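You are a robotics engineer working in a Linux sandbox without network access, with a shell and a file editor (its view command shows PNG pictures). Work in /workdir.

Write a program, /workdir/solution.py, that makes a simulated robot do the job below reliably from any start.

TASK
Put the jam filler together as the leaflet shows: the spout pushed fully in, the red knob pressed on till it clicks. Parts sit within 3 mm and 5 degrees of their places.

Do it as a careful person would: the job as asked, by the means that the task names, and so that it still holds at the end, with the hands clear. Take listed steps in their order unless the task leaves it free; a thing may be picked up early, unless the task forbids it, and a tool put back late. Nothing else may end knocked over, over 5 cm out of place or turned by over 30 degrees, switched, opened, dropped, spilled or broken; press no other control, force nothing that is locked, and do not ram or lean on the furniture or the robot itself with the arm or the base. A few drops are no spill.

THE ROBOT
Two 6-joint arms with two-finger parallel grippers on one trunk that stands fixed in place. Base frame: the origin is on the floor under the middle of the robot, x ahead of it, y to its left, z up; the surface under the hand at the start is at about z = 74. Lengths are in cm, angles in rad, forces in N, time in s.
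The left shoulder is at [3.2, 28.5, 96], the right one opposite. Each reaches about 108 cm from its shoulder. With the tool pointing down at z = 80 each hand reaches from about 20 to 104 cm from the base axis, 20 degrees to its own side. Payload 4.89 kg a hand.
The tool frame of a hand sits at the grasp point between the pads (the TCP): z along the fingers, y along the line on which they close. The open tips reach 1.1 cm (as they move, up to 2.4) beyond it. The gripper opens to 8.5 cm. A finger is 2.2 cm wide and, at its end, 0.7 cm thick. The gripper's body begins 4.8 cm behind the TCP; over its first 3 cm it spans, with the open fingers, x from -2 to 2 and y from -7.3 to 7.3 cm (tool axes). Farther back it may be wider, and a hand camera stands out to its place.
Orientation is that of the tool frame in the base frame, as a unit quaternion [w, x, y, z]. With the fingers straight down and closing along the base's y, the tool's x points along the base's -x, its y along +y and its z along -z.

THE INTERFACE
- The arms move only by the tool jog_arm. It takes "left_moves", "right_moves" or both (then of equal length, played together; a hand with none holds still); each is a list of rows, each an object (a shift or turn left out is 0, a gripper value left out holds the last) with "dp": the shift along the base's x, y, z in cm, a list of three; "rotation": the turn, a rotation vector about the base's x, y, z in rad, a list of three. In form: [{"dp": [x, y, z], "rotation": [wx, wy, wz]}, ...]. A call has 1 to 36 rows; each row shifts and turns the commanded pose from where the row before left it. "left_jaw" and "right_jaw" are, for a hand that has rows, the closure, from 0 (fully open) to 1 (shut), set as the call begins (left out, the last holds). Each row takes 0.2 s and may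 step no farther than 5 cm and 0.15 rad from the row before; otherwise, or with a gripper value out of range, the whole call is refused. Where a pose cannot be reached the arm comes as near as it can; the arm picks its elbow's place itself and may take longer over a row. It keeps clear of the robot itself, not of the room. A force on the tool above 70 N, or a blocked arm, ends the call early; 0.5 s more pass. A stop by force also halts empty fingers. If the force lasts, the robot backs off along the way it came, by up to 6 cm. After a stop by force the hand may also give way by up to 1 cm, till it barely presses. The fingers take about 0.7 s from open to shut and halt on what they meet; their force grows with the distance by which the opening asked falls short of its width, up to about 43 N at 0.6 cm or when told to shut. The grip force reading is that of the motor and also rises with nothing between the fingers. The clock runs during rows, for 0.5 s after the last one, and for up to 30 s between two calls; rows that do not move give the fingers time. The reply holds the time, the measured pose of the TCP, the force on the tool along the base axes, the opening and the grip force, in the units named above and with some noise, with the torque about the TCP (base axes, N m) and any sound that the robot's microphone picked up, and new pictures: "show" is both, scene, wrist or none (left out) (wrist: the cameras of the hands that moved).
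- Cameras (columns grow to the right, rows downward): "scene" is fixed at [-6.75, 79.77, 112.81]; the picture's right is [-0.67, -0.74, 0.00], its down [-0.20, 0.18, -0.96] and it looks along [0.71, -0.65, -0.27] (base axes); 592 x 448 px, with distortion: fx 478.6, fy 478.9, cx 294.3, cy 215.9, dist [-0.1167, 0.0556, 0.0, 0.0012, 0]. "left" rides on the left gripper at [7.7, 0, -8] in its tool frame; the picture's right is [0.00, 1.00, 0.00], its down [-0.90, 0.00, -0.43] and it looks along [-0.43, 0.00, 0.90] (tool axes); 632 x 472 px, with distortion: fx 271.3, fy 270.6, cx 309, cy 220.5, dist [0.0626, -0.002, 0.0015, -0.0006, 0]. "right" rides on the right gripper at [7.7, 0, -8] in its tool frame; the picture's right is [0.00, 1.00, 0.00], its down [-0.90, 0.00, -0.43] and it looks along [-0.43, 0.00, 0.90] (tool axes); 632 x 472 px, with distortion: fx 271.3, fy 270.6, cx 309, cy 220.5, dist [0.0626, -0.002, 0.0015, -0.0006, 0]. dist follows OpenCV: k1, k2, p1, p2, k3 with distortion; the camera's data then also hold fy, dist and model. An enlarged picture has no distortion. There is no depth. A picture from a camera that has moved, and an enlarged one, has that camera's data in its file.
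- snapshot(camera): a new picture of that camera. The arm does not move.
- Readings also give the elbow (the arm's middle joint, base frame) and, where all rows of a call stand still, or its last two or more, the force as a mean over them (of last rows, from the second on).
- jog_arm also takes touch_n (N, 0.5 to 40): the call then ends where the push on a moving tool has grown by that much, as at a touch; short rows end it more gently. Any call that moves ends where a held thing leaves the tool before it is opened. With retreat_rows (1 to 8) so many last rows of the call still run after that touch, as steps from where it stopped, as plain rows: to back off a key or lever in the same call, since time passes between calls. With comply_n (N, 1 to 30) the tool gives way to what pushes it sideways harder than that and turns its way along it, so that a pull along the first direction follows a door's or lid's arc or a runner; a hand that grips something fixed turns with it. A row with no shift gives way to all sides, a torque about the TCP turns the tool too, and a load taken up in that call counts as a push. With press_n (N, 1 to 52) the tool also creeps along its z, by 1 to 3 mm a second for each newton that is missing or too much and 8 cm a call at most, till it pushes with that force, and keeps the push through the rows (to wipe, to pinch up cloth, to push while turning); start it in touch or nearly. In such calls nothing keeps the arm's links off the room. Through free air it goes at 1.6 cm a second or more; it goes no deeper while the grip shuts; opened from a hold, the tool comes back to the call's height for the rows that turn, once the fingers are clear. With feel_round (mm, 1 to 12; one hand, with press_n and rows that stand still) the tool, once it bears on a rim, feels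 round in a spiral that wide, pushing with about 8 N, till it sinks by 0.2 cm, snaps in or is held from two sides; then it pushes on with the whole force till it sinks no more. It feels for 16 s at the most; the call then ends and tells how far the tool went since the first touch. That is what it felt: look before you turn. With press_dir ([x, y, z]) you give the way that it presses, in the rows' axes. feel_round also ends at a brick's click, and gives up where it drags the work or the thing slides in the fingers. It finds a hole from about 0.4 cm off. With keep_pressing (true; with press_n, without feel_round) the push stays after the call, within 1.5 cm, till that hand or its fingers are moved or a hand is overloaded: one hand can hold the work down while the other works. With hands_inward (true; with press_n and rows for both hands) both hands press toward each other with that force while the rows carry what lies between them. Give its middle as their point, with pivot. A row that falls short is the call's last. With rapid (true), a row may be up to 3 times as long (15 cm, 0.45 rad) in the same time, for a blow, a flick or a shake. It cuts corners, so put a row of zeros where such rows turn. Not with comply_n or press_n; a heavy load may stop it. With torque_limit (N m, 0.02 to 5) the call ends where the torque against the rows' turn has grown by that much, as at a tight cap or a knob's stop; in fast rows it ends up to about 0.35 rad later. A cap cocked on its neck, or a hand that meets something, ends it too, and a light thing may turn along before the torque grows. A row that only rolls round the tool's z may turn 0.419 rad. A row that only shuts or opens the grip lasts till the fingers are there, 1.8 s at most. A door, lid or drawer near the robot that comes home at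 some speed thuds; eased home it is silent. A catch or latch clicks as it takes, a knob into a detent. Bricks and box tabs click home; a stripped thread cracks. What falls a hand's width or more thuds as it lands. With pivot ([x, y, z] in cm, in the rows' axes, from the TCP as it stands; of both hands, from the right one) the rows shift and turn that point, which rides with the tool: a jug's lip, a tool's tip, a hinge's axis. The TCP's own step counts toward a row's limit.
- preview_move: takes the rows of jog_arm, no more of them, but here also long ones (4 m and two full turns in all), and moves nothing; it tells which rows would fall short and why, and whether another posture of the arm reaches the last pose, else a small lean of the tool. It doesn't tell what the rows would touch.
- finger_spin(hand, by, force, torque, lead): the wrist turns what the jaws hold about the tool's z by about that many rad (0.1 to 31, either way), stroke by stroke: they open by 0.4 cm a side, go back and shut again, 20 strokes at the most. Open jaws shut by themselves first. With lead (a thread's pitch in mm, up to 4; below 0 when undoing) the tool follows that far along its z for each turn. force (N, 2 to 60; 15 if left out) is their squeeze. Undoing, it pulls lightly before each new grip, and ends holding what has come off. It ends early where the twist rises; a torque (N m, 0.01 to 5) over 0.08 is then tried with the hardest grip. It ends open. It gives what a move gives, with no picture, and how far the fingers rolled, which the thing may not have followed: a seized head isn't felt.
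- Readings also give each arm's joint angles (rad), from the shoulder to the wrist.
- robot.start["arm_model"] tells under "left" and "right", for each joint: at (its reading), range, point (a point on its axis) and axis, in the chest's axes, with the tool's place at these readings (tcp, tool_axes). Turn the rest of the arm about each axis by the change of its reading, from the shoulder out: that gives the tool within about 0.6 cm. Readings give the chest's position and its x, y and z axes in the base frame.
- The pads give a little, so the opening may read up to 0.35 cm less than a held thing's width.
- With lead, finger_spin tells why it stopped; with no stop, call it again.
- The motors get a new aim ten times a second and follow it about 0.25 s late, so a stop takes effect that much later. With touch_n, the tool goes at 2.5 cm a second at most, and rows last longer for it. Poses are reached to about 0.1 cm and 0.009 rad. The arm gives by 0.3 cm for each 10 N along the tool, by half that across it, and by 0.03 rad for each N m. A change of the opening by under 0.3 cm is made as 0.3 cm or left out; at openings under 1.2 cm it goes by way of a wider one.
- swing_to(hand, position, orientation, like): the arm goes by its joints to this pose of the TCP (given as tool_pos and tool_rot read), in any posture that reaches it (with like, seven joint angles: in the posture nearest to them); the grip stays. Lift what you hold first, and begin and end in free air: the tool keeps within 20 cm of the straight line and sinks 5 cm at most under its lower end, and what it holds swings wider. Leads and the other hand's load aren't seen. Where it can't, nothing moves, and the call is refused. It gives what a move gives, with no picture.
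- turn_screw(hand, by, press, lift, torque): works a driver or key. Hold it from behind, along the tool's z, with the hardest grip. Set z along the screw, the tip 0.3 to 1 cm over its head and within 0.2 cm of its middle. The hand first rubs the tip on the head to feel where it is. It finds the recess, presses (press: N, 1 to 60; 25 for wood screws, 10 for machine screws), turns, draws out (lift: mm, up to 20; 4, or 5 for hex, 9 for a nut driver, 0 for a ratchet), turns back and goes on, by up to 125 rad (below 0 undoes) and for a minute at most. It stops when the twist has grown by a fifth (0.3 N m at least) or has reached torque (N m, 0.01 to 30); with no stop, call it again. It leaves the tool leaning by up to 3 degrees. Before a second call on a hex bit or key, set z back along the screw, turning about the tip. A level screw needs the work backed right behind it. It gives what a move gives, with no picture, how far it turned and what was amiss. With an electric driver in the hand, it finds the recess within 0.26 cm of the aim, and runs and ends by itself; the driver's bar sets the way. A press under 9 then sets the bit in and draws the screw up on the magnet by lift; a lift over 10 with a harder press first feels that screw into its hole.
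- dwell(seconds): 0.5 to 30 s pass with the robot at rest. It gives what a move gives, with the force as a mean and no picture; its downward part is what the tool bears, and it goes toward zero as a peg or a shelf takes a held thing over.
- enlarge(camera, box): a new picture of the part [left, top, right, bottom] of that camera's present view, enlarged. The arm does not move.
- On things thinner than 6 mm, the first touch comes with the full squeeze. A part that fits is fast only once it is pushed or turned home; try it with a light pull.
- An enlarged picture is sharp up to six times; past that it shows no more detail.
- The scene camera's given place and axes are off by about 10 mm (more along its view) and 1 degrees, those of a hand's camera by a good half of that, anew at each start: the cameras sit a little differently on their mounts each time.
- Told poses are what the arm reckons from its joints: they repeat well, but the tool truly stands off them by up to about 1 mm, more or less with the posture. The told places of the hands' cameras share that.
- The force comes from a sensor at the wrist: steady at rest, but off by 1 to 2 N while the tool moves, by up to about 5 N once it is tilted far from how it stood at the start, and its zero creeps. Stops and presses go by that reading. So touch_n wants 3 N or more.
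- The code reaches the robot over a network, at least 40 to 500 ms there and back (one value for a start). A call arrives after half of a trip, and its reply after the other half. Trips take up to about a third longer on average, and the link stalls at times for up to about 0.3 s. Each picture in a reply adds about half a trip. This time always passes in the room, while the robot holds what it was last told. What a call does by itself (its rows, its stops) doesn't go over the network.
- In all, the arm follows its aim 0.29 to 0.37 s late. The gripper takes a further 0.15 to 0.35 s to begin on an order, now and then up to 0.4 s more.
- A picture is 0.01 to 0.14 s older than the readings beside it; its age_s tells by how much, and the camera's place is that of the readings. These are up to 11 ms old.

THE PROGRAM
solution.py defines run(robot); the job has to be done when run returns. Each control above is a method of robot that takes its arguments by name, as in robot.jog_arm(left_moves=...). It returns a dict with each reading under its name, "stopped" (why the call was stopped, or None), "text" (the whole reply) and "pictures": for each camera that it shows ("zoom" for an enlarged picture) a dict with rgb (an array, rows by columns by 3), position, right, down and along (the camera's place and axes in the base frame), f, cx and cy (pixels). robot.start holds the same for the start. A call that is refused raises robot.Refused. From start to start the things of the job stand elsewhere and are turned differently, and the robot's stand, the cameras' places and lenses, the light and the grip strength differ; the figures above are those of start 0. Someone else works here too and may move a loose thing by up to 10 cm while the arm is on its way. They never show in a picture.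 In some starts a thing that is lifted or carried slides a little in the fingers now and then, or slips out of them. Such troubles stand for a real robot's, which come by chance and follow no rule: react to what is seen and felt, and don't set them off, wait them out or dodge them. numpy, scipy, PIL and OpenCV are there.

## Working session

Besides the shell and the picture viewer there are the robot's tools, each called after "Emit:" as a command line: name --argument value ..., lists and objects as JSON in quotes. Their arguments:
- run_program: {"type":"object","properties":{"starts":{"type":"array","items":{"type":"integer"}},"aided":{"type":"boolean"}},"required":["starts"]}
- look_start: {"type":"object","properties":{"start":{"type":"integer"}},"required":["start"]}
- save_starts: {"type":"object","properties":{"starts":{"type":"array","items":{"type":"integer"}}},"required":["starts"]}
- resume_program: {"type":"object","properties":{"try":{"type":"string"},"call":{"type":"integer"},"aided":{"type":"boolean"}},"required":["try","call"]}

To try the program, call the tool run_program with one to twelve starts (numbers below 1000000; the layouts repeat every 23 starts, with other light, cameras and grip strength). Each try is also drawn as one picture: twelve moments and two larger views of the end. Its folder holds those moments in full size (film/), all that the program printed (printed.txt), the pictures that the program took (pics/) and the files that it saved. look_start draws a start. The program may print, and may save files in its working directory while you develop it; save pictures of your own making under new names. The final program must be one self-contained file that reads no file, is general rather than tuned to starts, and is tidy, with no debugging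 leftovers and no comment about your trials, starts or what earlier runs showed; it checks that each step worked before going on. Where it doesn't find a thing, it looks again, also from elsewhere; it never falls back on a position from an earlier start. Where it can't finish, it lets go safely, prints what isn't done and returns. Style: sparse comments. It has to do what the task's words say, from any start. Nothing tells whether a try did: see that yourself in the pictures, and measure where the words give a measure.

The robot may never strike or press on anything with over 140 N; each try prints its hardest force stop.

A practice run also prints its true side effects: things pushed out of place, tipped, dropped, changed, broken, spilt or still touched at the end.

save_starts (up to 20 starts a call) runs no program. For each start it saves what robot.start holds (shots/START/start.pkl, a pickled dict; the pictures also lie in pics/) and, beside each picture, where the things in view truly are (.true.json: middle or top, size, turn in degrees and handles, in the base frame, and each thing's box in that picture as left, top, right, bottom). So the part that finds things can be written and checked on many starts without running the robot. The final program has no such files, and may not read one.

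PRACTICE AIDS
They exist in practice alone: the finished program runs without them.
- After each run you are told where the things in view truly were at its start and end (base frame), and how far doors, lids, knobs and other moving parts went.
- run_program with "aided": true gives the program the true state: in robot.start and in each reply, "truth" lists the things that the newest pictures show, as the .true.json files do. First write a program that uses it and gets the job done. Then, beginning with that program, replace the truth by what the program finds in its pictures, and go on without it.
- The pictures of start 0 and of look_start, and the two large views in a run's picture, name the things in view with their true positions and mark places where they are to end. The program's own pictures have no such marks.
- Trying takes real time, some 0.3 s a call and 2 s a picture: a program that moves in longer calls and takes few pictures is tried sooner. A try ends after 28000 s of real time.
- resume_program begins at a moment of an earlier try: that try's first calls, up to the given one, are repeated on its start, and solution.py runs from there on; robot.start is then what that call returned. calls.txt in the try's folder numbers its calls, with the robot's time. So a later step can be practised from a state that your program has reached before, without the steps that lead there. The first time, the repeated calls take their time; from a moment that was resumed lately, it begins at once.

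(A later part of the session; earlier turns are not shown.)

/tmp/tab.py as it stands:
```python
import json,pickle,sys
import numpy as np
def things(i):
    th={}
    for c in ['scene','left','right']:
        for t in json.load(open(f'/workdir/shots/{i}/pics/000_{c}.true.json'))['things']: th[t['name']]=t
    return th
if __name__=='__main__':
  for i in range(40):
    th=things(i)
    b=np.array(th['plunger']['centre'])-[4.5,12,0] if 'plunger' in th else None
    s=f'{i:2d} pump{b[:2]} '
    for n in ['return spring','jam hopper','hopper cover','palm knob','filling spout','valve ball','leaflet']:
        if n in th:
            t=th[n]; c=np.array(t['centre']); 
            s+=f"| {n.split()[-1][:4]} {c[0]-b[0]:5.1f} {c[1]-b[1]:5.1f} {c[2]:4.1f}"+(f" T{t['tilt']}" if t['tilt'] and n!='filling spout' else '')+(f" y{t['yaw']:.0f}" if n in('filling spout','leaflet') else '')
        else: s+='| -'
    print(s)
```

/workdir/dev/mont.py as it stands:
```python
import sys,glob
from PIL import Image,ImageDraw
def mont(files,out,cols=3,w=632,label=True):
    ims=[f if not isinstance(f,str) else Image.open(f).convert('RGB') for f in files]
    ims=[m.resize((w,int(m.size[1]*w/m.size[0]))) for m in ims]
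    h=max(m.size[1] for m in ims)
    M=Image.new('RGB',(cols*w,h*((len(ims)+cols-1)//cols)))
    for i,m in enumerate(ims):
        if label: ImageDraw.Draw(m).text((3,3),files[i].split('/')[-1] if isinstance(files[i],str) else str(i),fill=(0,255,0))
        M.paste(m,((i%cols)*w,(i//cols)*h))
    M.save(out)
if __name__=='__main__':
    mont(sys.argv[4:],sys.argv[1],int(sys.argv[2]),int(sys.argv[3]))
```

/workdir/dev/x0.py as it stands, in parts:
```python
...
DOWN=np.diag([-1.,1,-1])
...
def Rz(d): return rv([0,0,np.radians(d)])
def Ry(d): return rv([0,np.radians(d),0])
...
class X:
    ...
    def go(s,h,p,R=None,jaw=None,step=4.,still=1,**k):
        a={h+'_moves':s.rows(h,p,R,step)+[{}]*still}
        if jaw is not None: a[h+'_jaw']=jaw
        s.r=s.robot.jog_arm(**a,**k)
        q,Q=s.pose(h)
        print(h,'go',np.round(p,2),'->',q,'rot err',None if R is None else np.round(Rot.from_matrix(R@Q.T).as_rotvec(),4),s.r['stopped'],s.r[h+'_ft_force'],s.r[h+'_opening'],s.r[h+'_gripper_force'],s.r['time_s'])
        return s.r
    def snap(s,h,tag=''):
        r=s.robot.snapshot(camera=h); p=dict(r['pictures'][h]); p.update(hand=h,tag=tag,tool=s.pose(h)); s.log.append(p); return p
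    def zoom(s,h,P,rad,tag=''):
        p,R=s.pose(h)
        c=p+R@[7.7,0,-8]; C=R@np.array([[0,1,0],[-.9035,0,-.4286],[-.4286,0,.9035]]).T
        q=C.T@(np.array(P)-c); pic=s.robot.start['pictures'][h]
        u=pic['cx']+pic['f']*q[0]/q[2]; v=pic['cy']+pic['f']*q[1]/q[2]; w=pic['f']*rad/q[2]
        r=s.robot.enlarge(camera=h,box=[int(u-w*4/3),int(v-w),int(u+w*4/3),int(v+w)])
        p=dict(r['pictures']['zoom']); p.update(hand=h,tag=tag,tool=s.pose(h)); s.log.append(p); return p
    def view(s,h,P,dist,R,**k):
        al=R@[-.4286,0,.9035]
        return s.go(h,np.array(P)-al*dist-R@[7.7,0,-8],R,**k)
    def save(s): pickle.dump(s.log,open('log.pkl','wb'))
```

View /tmp/a.png

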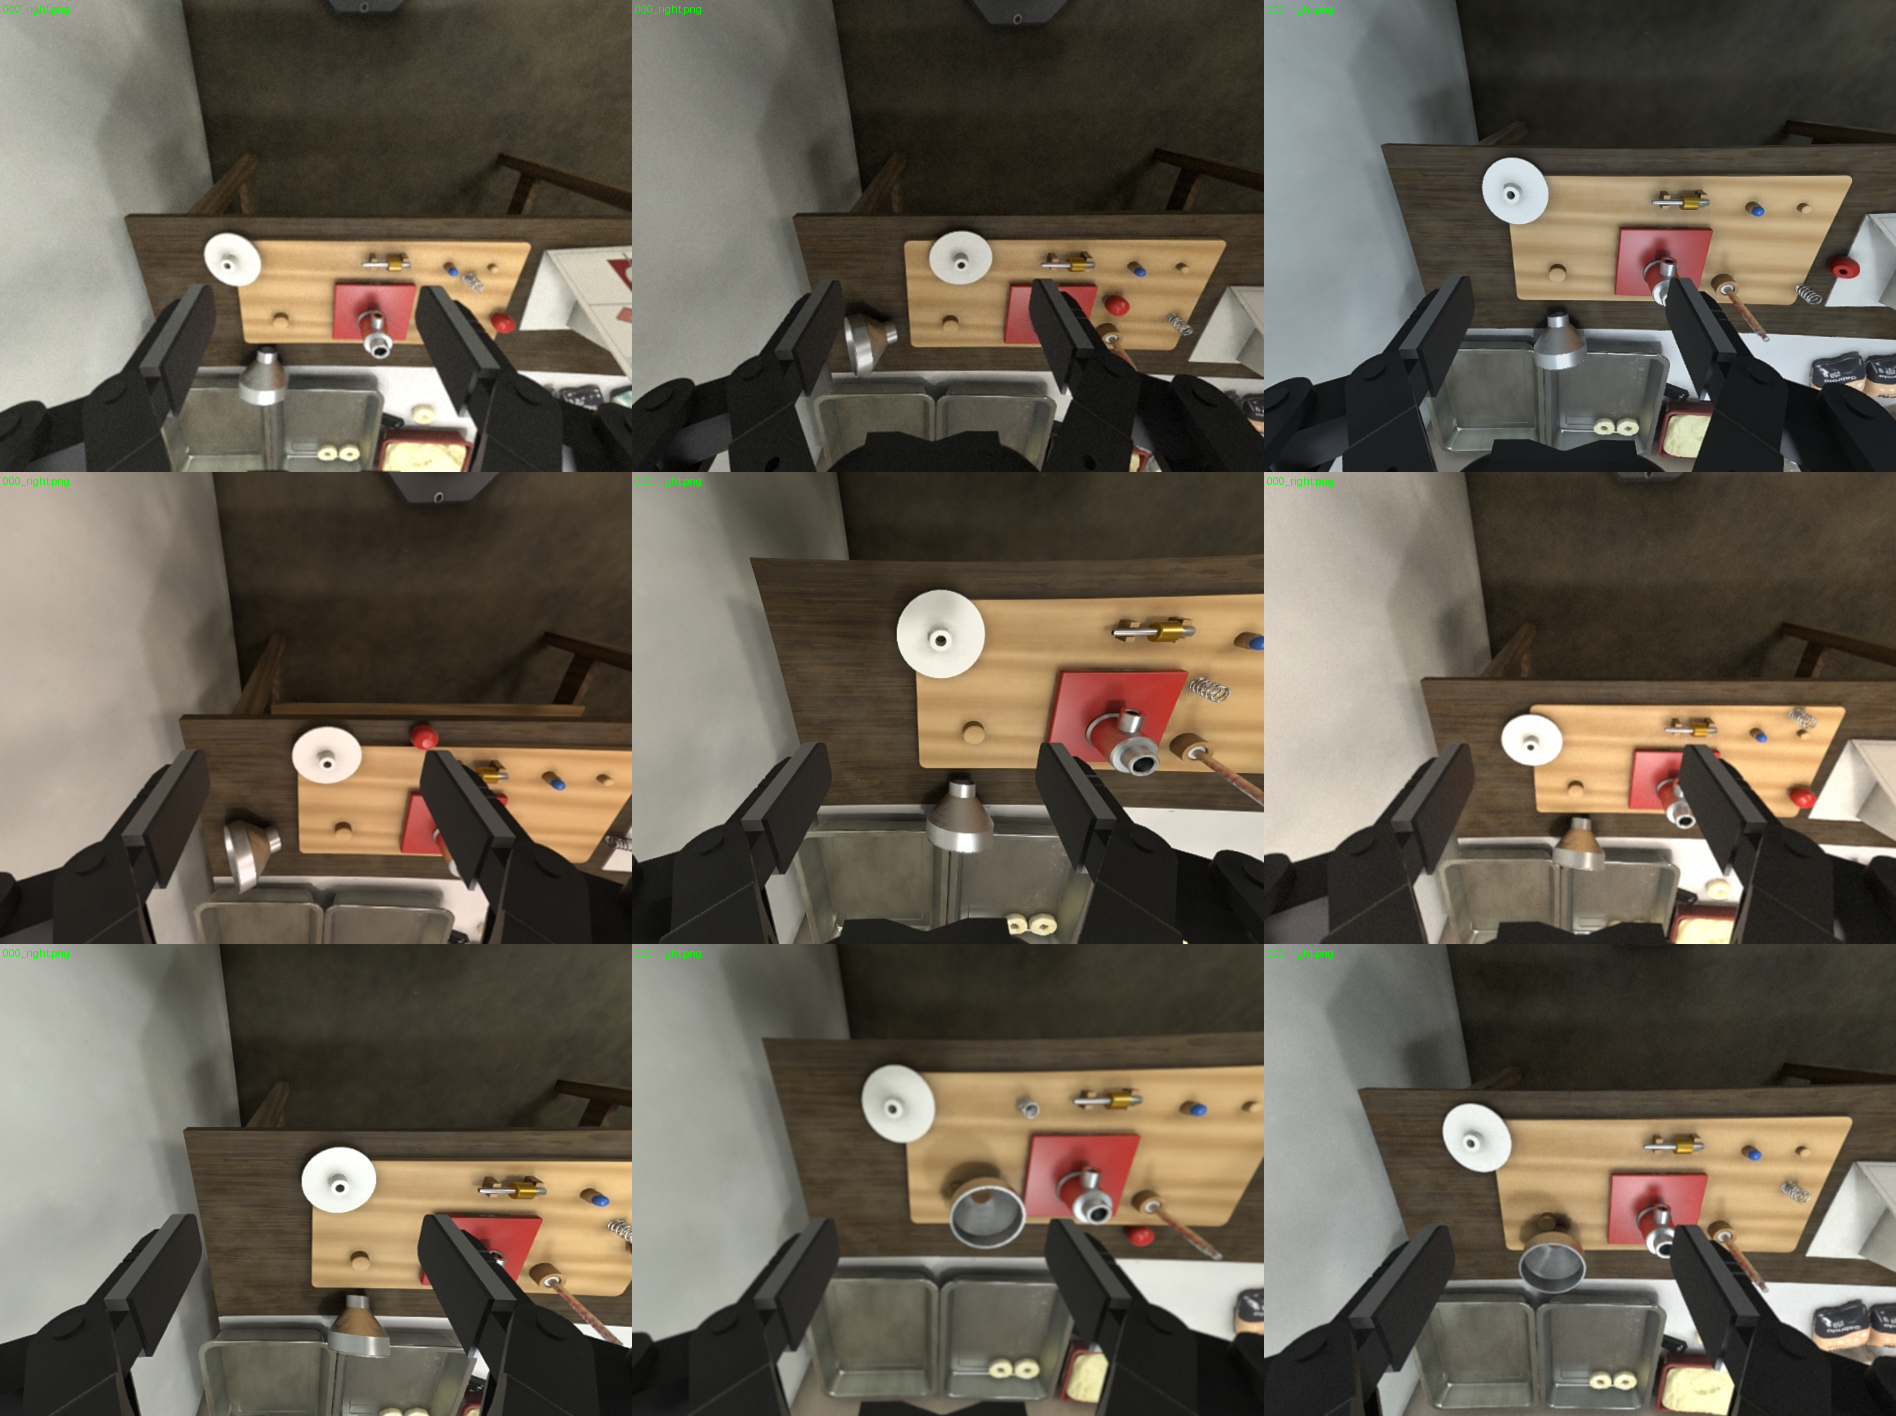

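View /tmp/b.png

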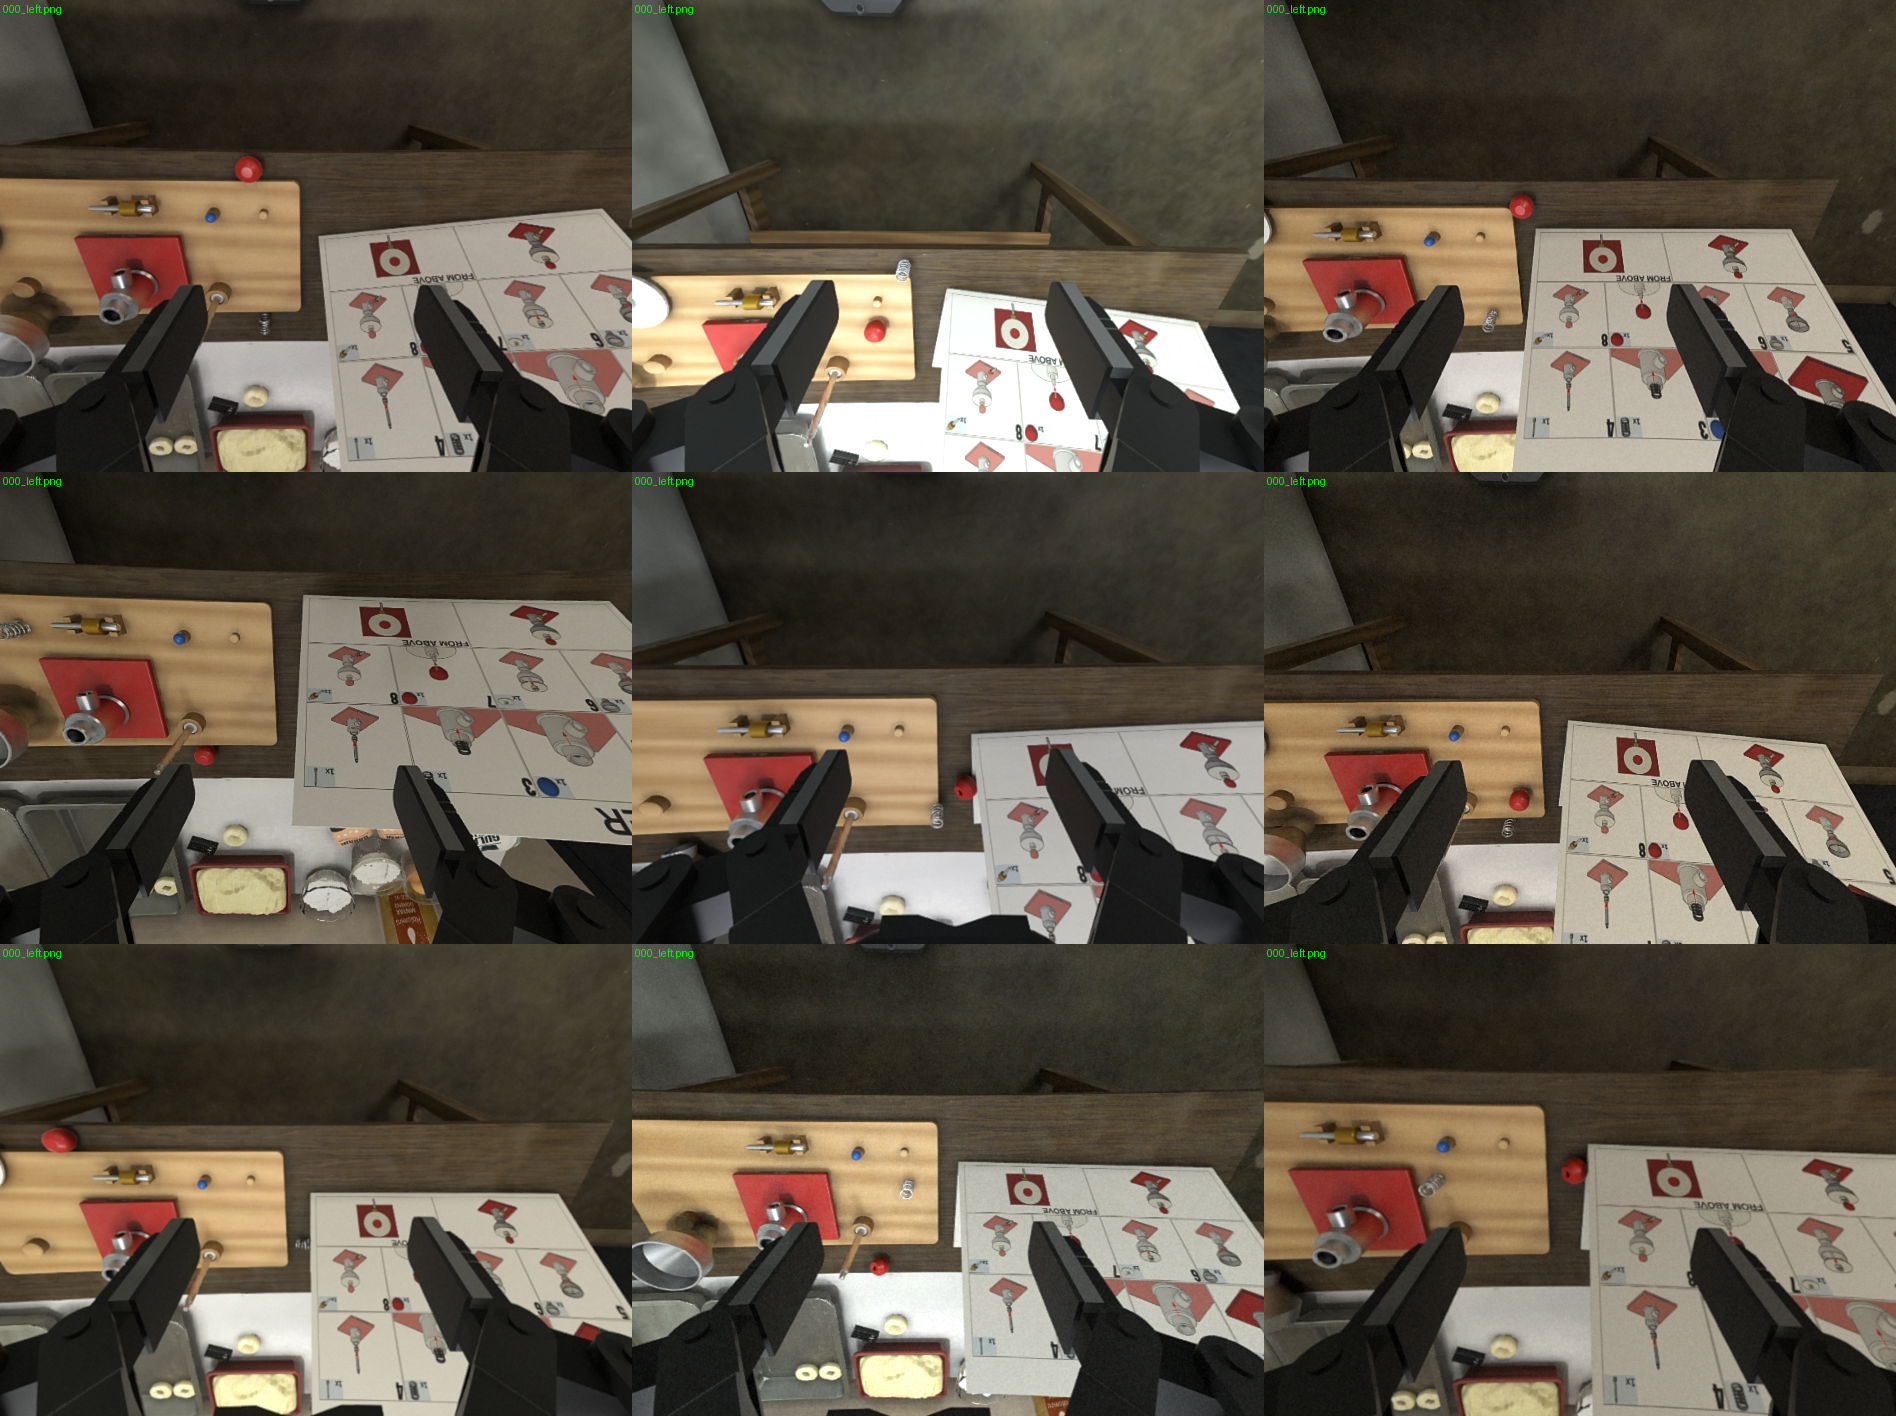

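```bash
cd /workdir/dev
cp /tmp/tab.py .
cat x0.py > ../solution.py; cat >> ../solution.py <<'E'
def run(robot):
    x=X(robot)
    def zoom(h,P,rad,tag):
        try: x.zoom(h,P,rad,tag)
        except robot.Refused as e: print('refused',tag,e)
    P=[75,-6,80]
    x.go('right',[55,-38,105],DOWN)
    # small move behaviour
    for d in [[0,0,0],[0,0,0],[.03,0,0],[.03,0,0],[.03,0,0],[.1,0,0],[-.1,0,0],[-.03,0,0],[-.03,0,0],[0,.05,0],[0,.05,0],[0,-.05,0],[0,-.05,0],[0,0,.05],[0,0,-.05],[0,0,0]]:
        x.r=robot.jog_arm(right_moves=[dict(dp=d)]); print(d,x.r['right_tool_pos'],x.r['right_tool_rot'],x.r['time_s'])
    x.r=robot.dwell(seconds=2); print(x.r['right_tool_pos'])
    for yaw,pitch,d in [(0,5,27),(0,-35,27),(-65,-25,27),(50,-10,29),(-120,-10,28)]:
        R=Rz(yaw)@Ry(pitch)@DOWN
        x.view('left',P,d,R)
        x.snap('left','base')
        zoom('left',P,5.5,'pump')
        zoom('left',[62.5,-4.9,77.2],4,'spout')
    for yaw,pitch,d in [(0,-45,32),(30,-35,32),(-40,-45,32)]:
        R=Rz(yaw)@Ry(pitch)@DOWN
        x.view('left',[79,6,83],d,R)
        zoom('left',[79,6,82],7,'plunger')
        zoom('left',[79,6,87],2.5,'plunger')
        zoom('left',[66.4,12.2,76.8],2.5,'spring')
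        zoom('left',[60.1,13.6,76.8],2.5,'knob')
    x.go('left',[45,15,100],DOWN)
    for yaw,pitch,d,z in [(0,-60,24,0),(-25,-60,24,0)]:
        x.view('left',[62,12,77],d,Rz(yaw)@Ry(pitch)@DOWN)
        x.snap('left','base')
        zoom('left',[66.4,12.2,76.8],2.5,'spring')
        zoom('left',[60.1,13.6,76.8],2.5,'knob')
        zoom('left',[64,7,77],2.5,'ball')
        zoom('left',[62.5,-4.9,77.2],4,'spout')
    x.go('left',[45,15,100],DOWN)
    x.go('left',[45,22,110],Rz(-90)@Ry(-60)@DOWN)
    x.go('right',[45,-20,100],DOWN)
    x.snap('left','grip'); zoom('left',[43,-20,110],14,'grip')
    x.go('right',[45,-20,100],Rz(-90)@DOWN,jaw=.7)
    x.snap('left','grip'); zoom('left',[45,-20,110],14,'grip')
    x.go('right',[45,-20,100],DOWN,jaw=0)
    x.go('left',[45,22,110],DOWN)
    for P in [[66.1,-26.6,76.6],[83.6,-27,79.2]]:
      for yaw,pitch,d in [(0,-60,30),(40,-45,30),(-40,-10,28)]:
        x.view('right',P,d,Rz(yaw)@Ry(pitch)@DOWN)
        x.snap('right','base')
        zoom('right',P,6.5,'cov' if P[0]<70 else 'hop')
      x.go('right',[55,-25,100],DOWN)
    x.save()
E
sed -i 's/r=s.robot.enlarge(camera=h,box=\[int(u-w\*4\/3),int(v-w),int(u+w\*4\/3),int(v+w)\])/r=s.robot.enlarge(camera=h,box=[max(0,int(u-w*4\/3)),max(0,int(v-w)),min(632,int(u+w*4\/3)),min(472,int(v+w))])/' x0.py ../solution.py
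```

```text
(no output)
```

Emit:
run_program --starts '[0]'

```text
start 0: the program ran to its end; ended at 101 s after 96 calls; force stops 0; side effects: none; picture: runs/005_start0/film.png
truly, at the start (base frame, cm): valve ball middle [64.0, 7.0, 77.0], turned -90.0 degrees; return spring middle [66.4, 12.2, 76.8], turned 50.0 degrees; plunger middle [79.0, 6.0, 81.5], turned -90.0 degrees; jam hopper middle [83.6, -27.0, 79.2], turned 119.0 degrees; hopper cover middle [66.1, -26.6, 76.6], turned 47.0 degrees; filling spout middle [62.5, -4.9, 77.2], turned 169.0 degrees; palm knob middle [60.1, 13.6, 76.7], turned 168.0 degrees; filler pump middle [74.5, -6.0, 79.5], turned -90.0 degrees; filler board middle [71.5, -6.0, 75.7], turned -90.0 degrees; leaflet middle [71.7, 45.4, 87.3], turned -83.0 degrees
truly, at the end (base frame, cm): valve ball middle [64.0, 7.0, 77.0], turned -90.0 degrees; return spring middle [66.4, 12.2, 76.8], turned 50.0 degrees; plunger middle [79.0, 6.0, 81.5], turned -90.0 degrees; jam hopper middle [83.6, -27.0, 79.2], turned 119.0 degrees; hopper cover middle [66.1, -26.6, 76.6], turned 47.0 degrees; filling spout middle [62.5, -4.9, 77.2], turned 169.0 degrees; palm knob middle [60.1, 13.6, 76.7], turned 168.0 degrees; filler board middle [71.5, -6.0, 75.7], turned -90.0 degrees; filler pump middle [74.5, -6.0, 79.5], turned -90.0 degrees; leaflet middle [71.7, 45.4, 87.3], turned -83.0 degrees
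left go [59.96  6.   93.53] -> [59.97  5.96 93.64] rot err [ 0.0015 -0.0014 -0.0037] None [1.4, -0.6, 3.6] 8.52 0.1 43.9
left go [64.35 -2.46 96.68] -> [64.41 -2.43 96.73] rot err [-0.0003  0.0031  0.004 ] None [-0.1, -0.3, 3.3] 8.52 0.1 46.5
left go [64.41 18.24 93.53] -> [64.43 18.2  93.46] rot err [-0.0016 -0.0041 -0.0048] None [1.2, -0.6, 1.7] 8.52 0.1 50.1
left go [ 45  15 100] -> [ 44.97  15.09 100.06] rot err [0.004 0.002 0.004] None [-0.1, 0.0, -0.4] 8.52 0.0 53.4
left go [48.86 12.   81.6 ] -> [48.89 12.01 81.64] rot err [-0.0035 -0.0017 -0.002 ] None [0.4, -0.2, 5.3] 8.52 0.0 56.1
left go [50.09 17.55 81.6 ] -> [50.06 17.55 81.56] rot err [ 0.0002 -0.0008 -0.0055] None [0.7, -0.6, 3.6] 8.52 0.0 58.7
left go [ 45  15 100] -> [ 45.03  15.04 100.03] rot err [0.008 0.    0.002] None [-0.1, 0.3, -0.1] 8.52 0.2 62.3
left go [ 45  22 110] -> [ 45.02  22.04 109.96] rot err [ 0.0016  0.0035 -0.0053] None [-0.6, 0.7, -1.5] 8.52 0.0 66.0
right go [ 45 -20 100] -> [ 44.99 -19.95  99.97] rot err [0.002 0.    0.   ] None [0.2, -0.3, 0.7] 8.52 0.0 68.2
right go [ 45 -20 100] -> [ 44.99 -19.94  99.96] rot err [ 0.     -0.0028  0.    ] None [0.4, -0.3, 0.4] 2.56 0.1 72.1
right go [ 45 -20 100] -> [ 44.98 -19.94  99.96] rot err [-0.004 -0.004  0.002] None [0.1, 0.1, 0.1] 8.52 0.1 76.2
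left go [ 45  22 110] -> [ 44.97  22.04 109.96] rot err [ 0.006 -0.002  0.002] None [0.1, 0.1, -0.7] 8.52 0.0 80.1
right go [ 46.98 -26.6   81.69] -> [ 46.96 -26.53  81.8 ] rot err [ 0.0055 -0.0044 -0.0015] None [-1.1, 1.3, 0.7] 8.52 0.1 82.9
right go [ 52.96 -37.63  86.46] -> [ 46.97 -26.53  81.8 ] rot err [-0.0848  0.2486  0.692 ] None [-1.0, 1.2, 0.5] 8.52 0.1 84.1
right go [ 60.55 -21.95  92.89] -> [ 60.56 -22.    92.84] rot err [-0.0082  0.0013  0.0063] None [-0.4, 0.0, -0.1] 8.52 0.0 87.2
right go [ 55 -25 100] -> [ 54.93 -24.96 100.11] rot err [ 0.     0.002 -0.006] None [0.3, 0.4, 0.5] 8.52 0.0 89.7
right go [ 64.48 -27.    84.29] -> [ 64.5  -27.08  84.19] rot err [-0.0027 -0.0027  0.0007] None [-1.0, 1.6, 0.5] 8.52 0.0 92.4
right go [ 70.46 -38.03  89.06] -> [ 69.43 -35.61  87.98] rot err [-0.013   0.0173  0.0432] stopped in row 7 (right hand): the arm was blocked; the commanded pose is now the measured one [0.3, 0.2, 2.4] 8.52 0.1 94.8
right go [ 78.05 -22.35  95.49] -> [ 78.03 -22.41  95.54] rot err [0.0002 0.0002 0.0025] None [-0.4, -0.3, 0.2] 8.52 0.0 98.5
right go [ 55 -25 100] -> [ 55.01 -24.99  99.93] rot err [-0.002  0.004 -0.002] None [0.4, 0.2, 0.4] 8.52 0.0 101.0
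```

```bash
cd /workdir; head -20 runs/005_start0/printed.txt | cut -c1-150; ls runs/005_start0; python3 - <<'E'
import pickle,sys
sys.path.insert(0,'dev')
from mont import mont
from PIL import Image
L=pickle.load(open('runs/005_start0/log.pkl','rb'))
print([(i,p['tag']) for i,p in enumerate(L)])
ims=[Image.fromarray(p['rgb']) for p in L if p['tag']=='grip'][1::2]+[Image.open('runs/005_start0/film/'+f) for f in sorted(__import__('os').listdir('runs/005_start0/film'))[-2:-1]]
ims+=[Image.fromarray(L[i]['rgb']) for i in (19,20,32)]
mont(ims,'/tmp/a.png',3,632)
E
```

```text
right go [ 55 -38 105] -> [ 55.   -38.01 105.01] rot err [0.    0.002 0.   ] None [0.1, -0.1, 0.1] 8.52 0.1 1.9
[0, 0, 0] [55.01, -38.0, 105.02] [0.0, 0.0, 1.0, 0.0] 2.9
[0, 0, 0] [55.01, -38.0, 105.01] [0.0, 0.0, 1.0, 0.0] 3.8
[0.03, 0, 0] [55.0, -38.0, 105.01] [0.0, 0.0, 1.0, 0.0] 4.8
[0.03, 0, 0] [55.0, -38.0, 105.01] [0.0, 0.0, 1.0, 0.0] 5.7
[0.03, 0, 0] [55.09, -38.07, 105.03] [0.0, 0.0, 1.0, 0.0] 6.7
[0.1, 0, 0] [55.14, -37.98, 105.01] [0.0, 0.0, 1.0, 0.0] 7.6
[-0.1, 0, 0] [55.14, -37.98, 105.02] [0.0, 0.0, 1.0, 0.0] 8.6
[-0.03, 0, 0] [55.01, -38.02, 105.02] [0.0, 0.0, 1.0, 0.0] 9.5
[-0.03, 0, 0] [55.02, -38.01, 105.02] [0.0, 0.0, 1.0, 0.0] 10.4
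[0, 0.05, 0] [55.02, -38.02, 105.02] [0.0, 0.0, 1.0, 0.0] 11.4
[0, 0.05, 0] [55.02, -37.86, 105.01] [0.0, 0.0, 1.0, 0.0] 12.5
[0, -0.05, 0] [55.02, -37.88, 105.01] [0.0, 0.0, 1.0, 0.0] 13.4
[0, -0.05, 0] [55.04, -38.04, 105.03] [0.0, 0.0, 1.0, 0.0] 14.4
[0, 0, 0.05] [55.04, -38.03, 105.02] [0.0, 0.0, 1.0, 0.0] 15.3
[0, 0, -0.05] [55.04, -38.03, 105.02] [0.0, 0.0, 1.0, 0.0] 16.3
[0, 0, 0] [55.04, -38.03, 105.02] [0.0, 0.0, 1.0, 0.0] 17.2
[55.04, -38.03, 105.02]
left go [72.57 -6.   96.67] -> [72.55 -5.92 96.64] rot err [ 0.0002 -0.0048  0.004 ] None [-0.6, 0.5, -0.6] 8.52 0.0 22.4
left go [62.42 -6.   91.21] -> [62.41 -6.06 91.26] rot err [0.0082 0.0029 0.0005] None [0.9, -0.3, 2.9] 8.52 0.0 25.0
calls.txt
film
film.png
log.pkl
pics
printed.txt
solution.py
[(0, 'base'), (1, 'pump'), (2, 'spout'), (3, 'base'), (4, 'pump'), (5, 'spout'), (6, 'base'), (7, 'pump'), (8, 'spout'), (9, 'base'), (10, 'pump'), (11, 'spout'), (12, 'base'), (13, 'pump'), (14, 'spout'), (15, 'plunger'), (16, 'plunger'), (17, 'spring'), (18, 'knob'), (19, 'plunger'), (20, 'plunger'), (21, 'spring'), (22, 'knob'), (23, 'plunger'), (24, 'plunger'), (25, 'spring'), (26, 'knob'), (27, 'base'), (28, 'spring'), (29, 'knob'), (30, 'ball'), (31, 'spout'), (32, 'base'), (33, 'spring'), (34, 'knob'), (35, 'ball'), (36, 'spout'), (37, 'grip'), (38, 'grip'), (39, 'grip'), (40, 'grip'), (41, 'base'), (42, 'cov'), (43, 'base'), (44, 'cov'), (45, 'base'), (46, 'cov'), (47, 'base'), (48, 'hop'), (49, 'base'), (50, 'hop'), (51, 'base'), (52, 'hop')]
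```

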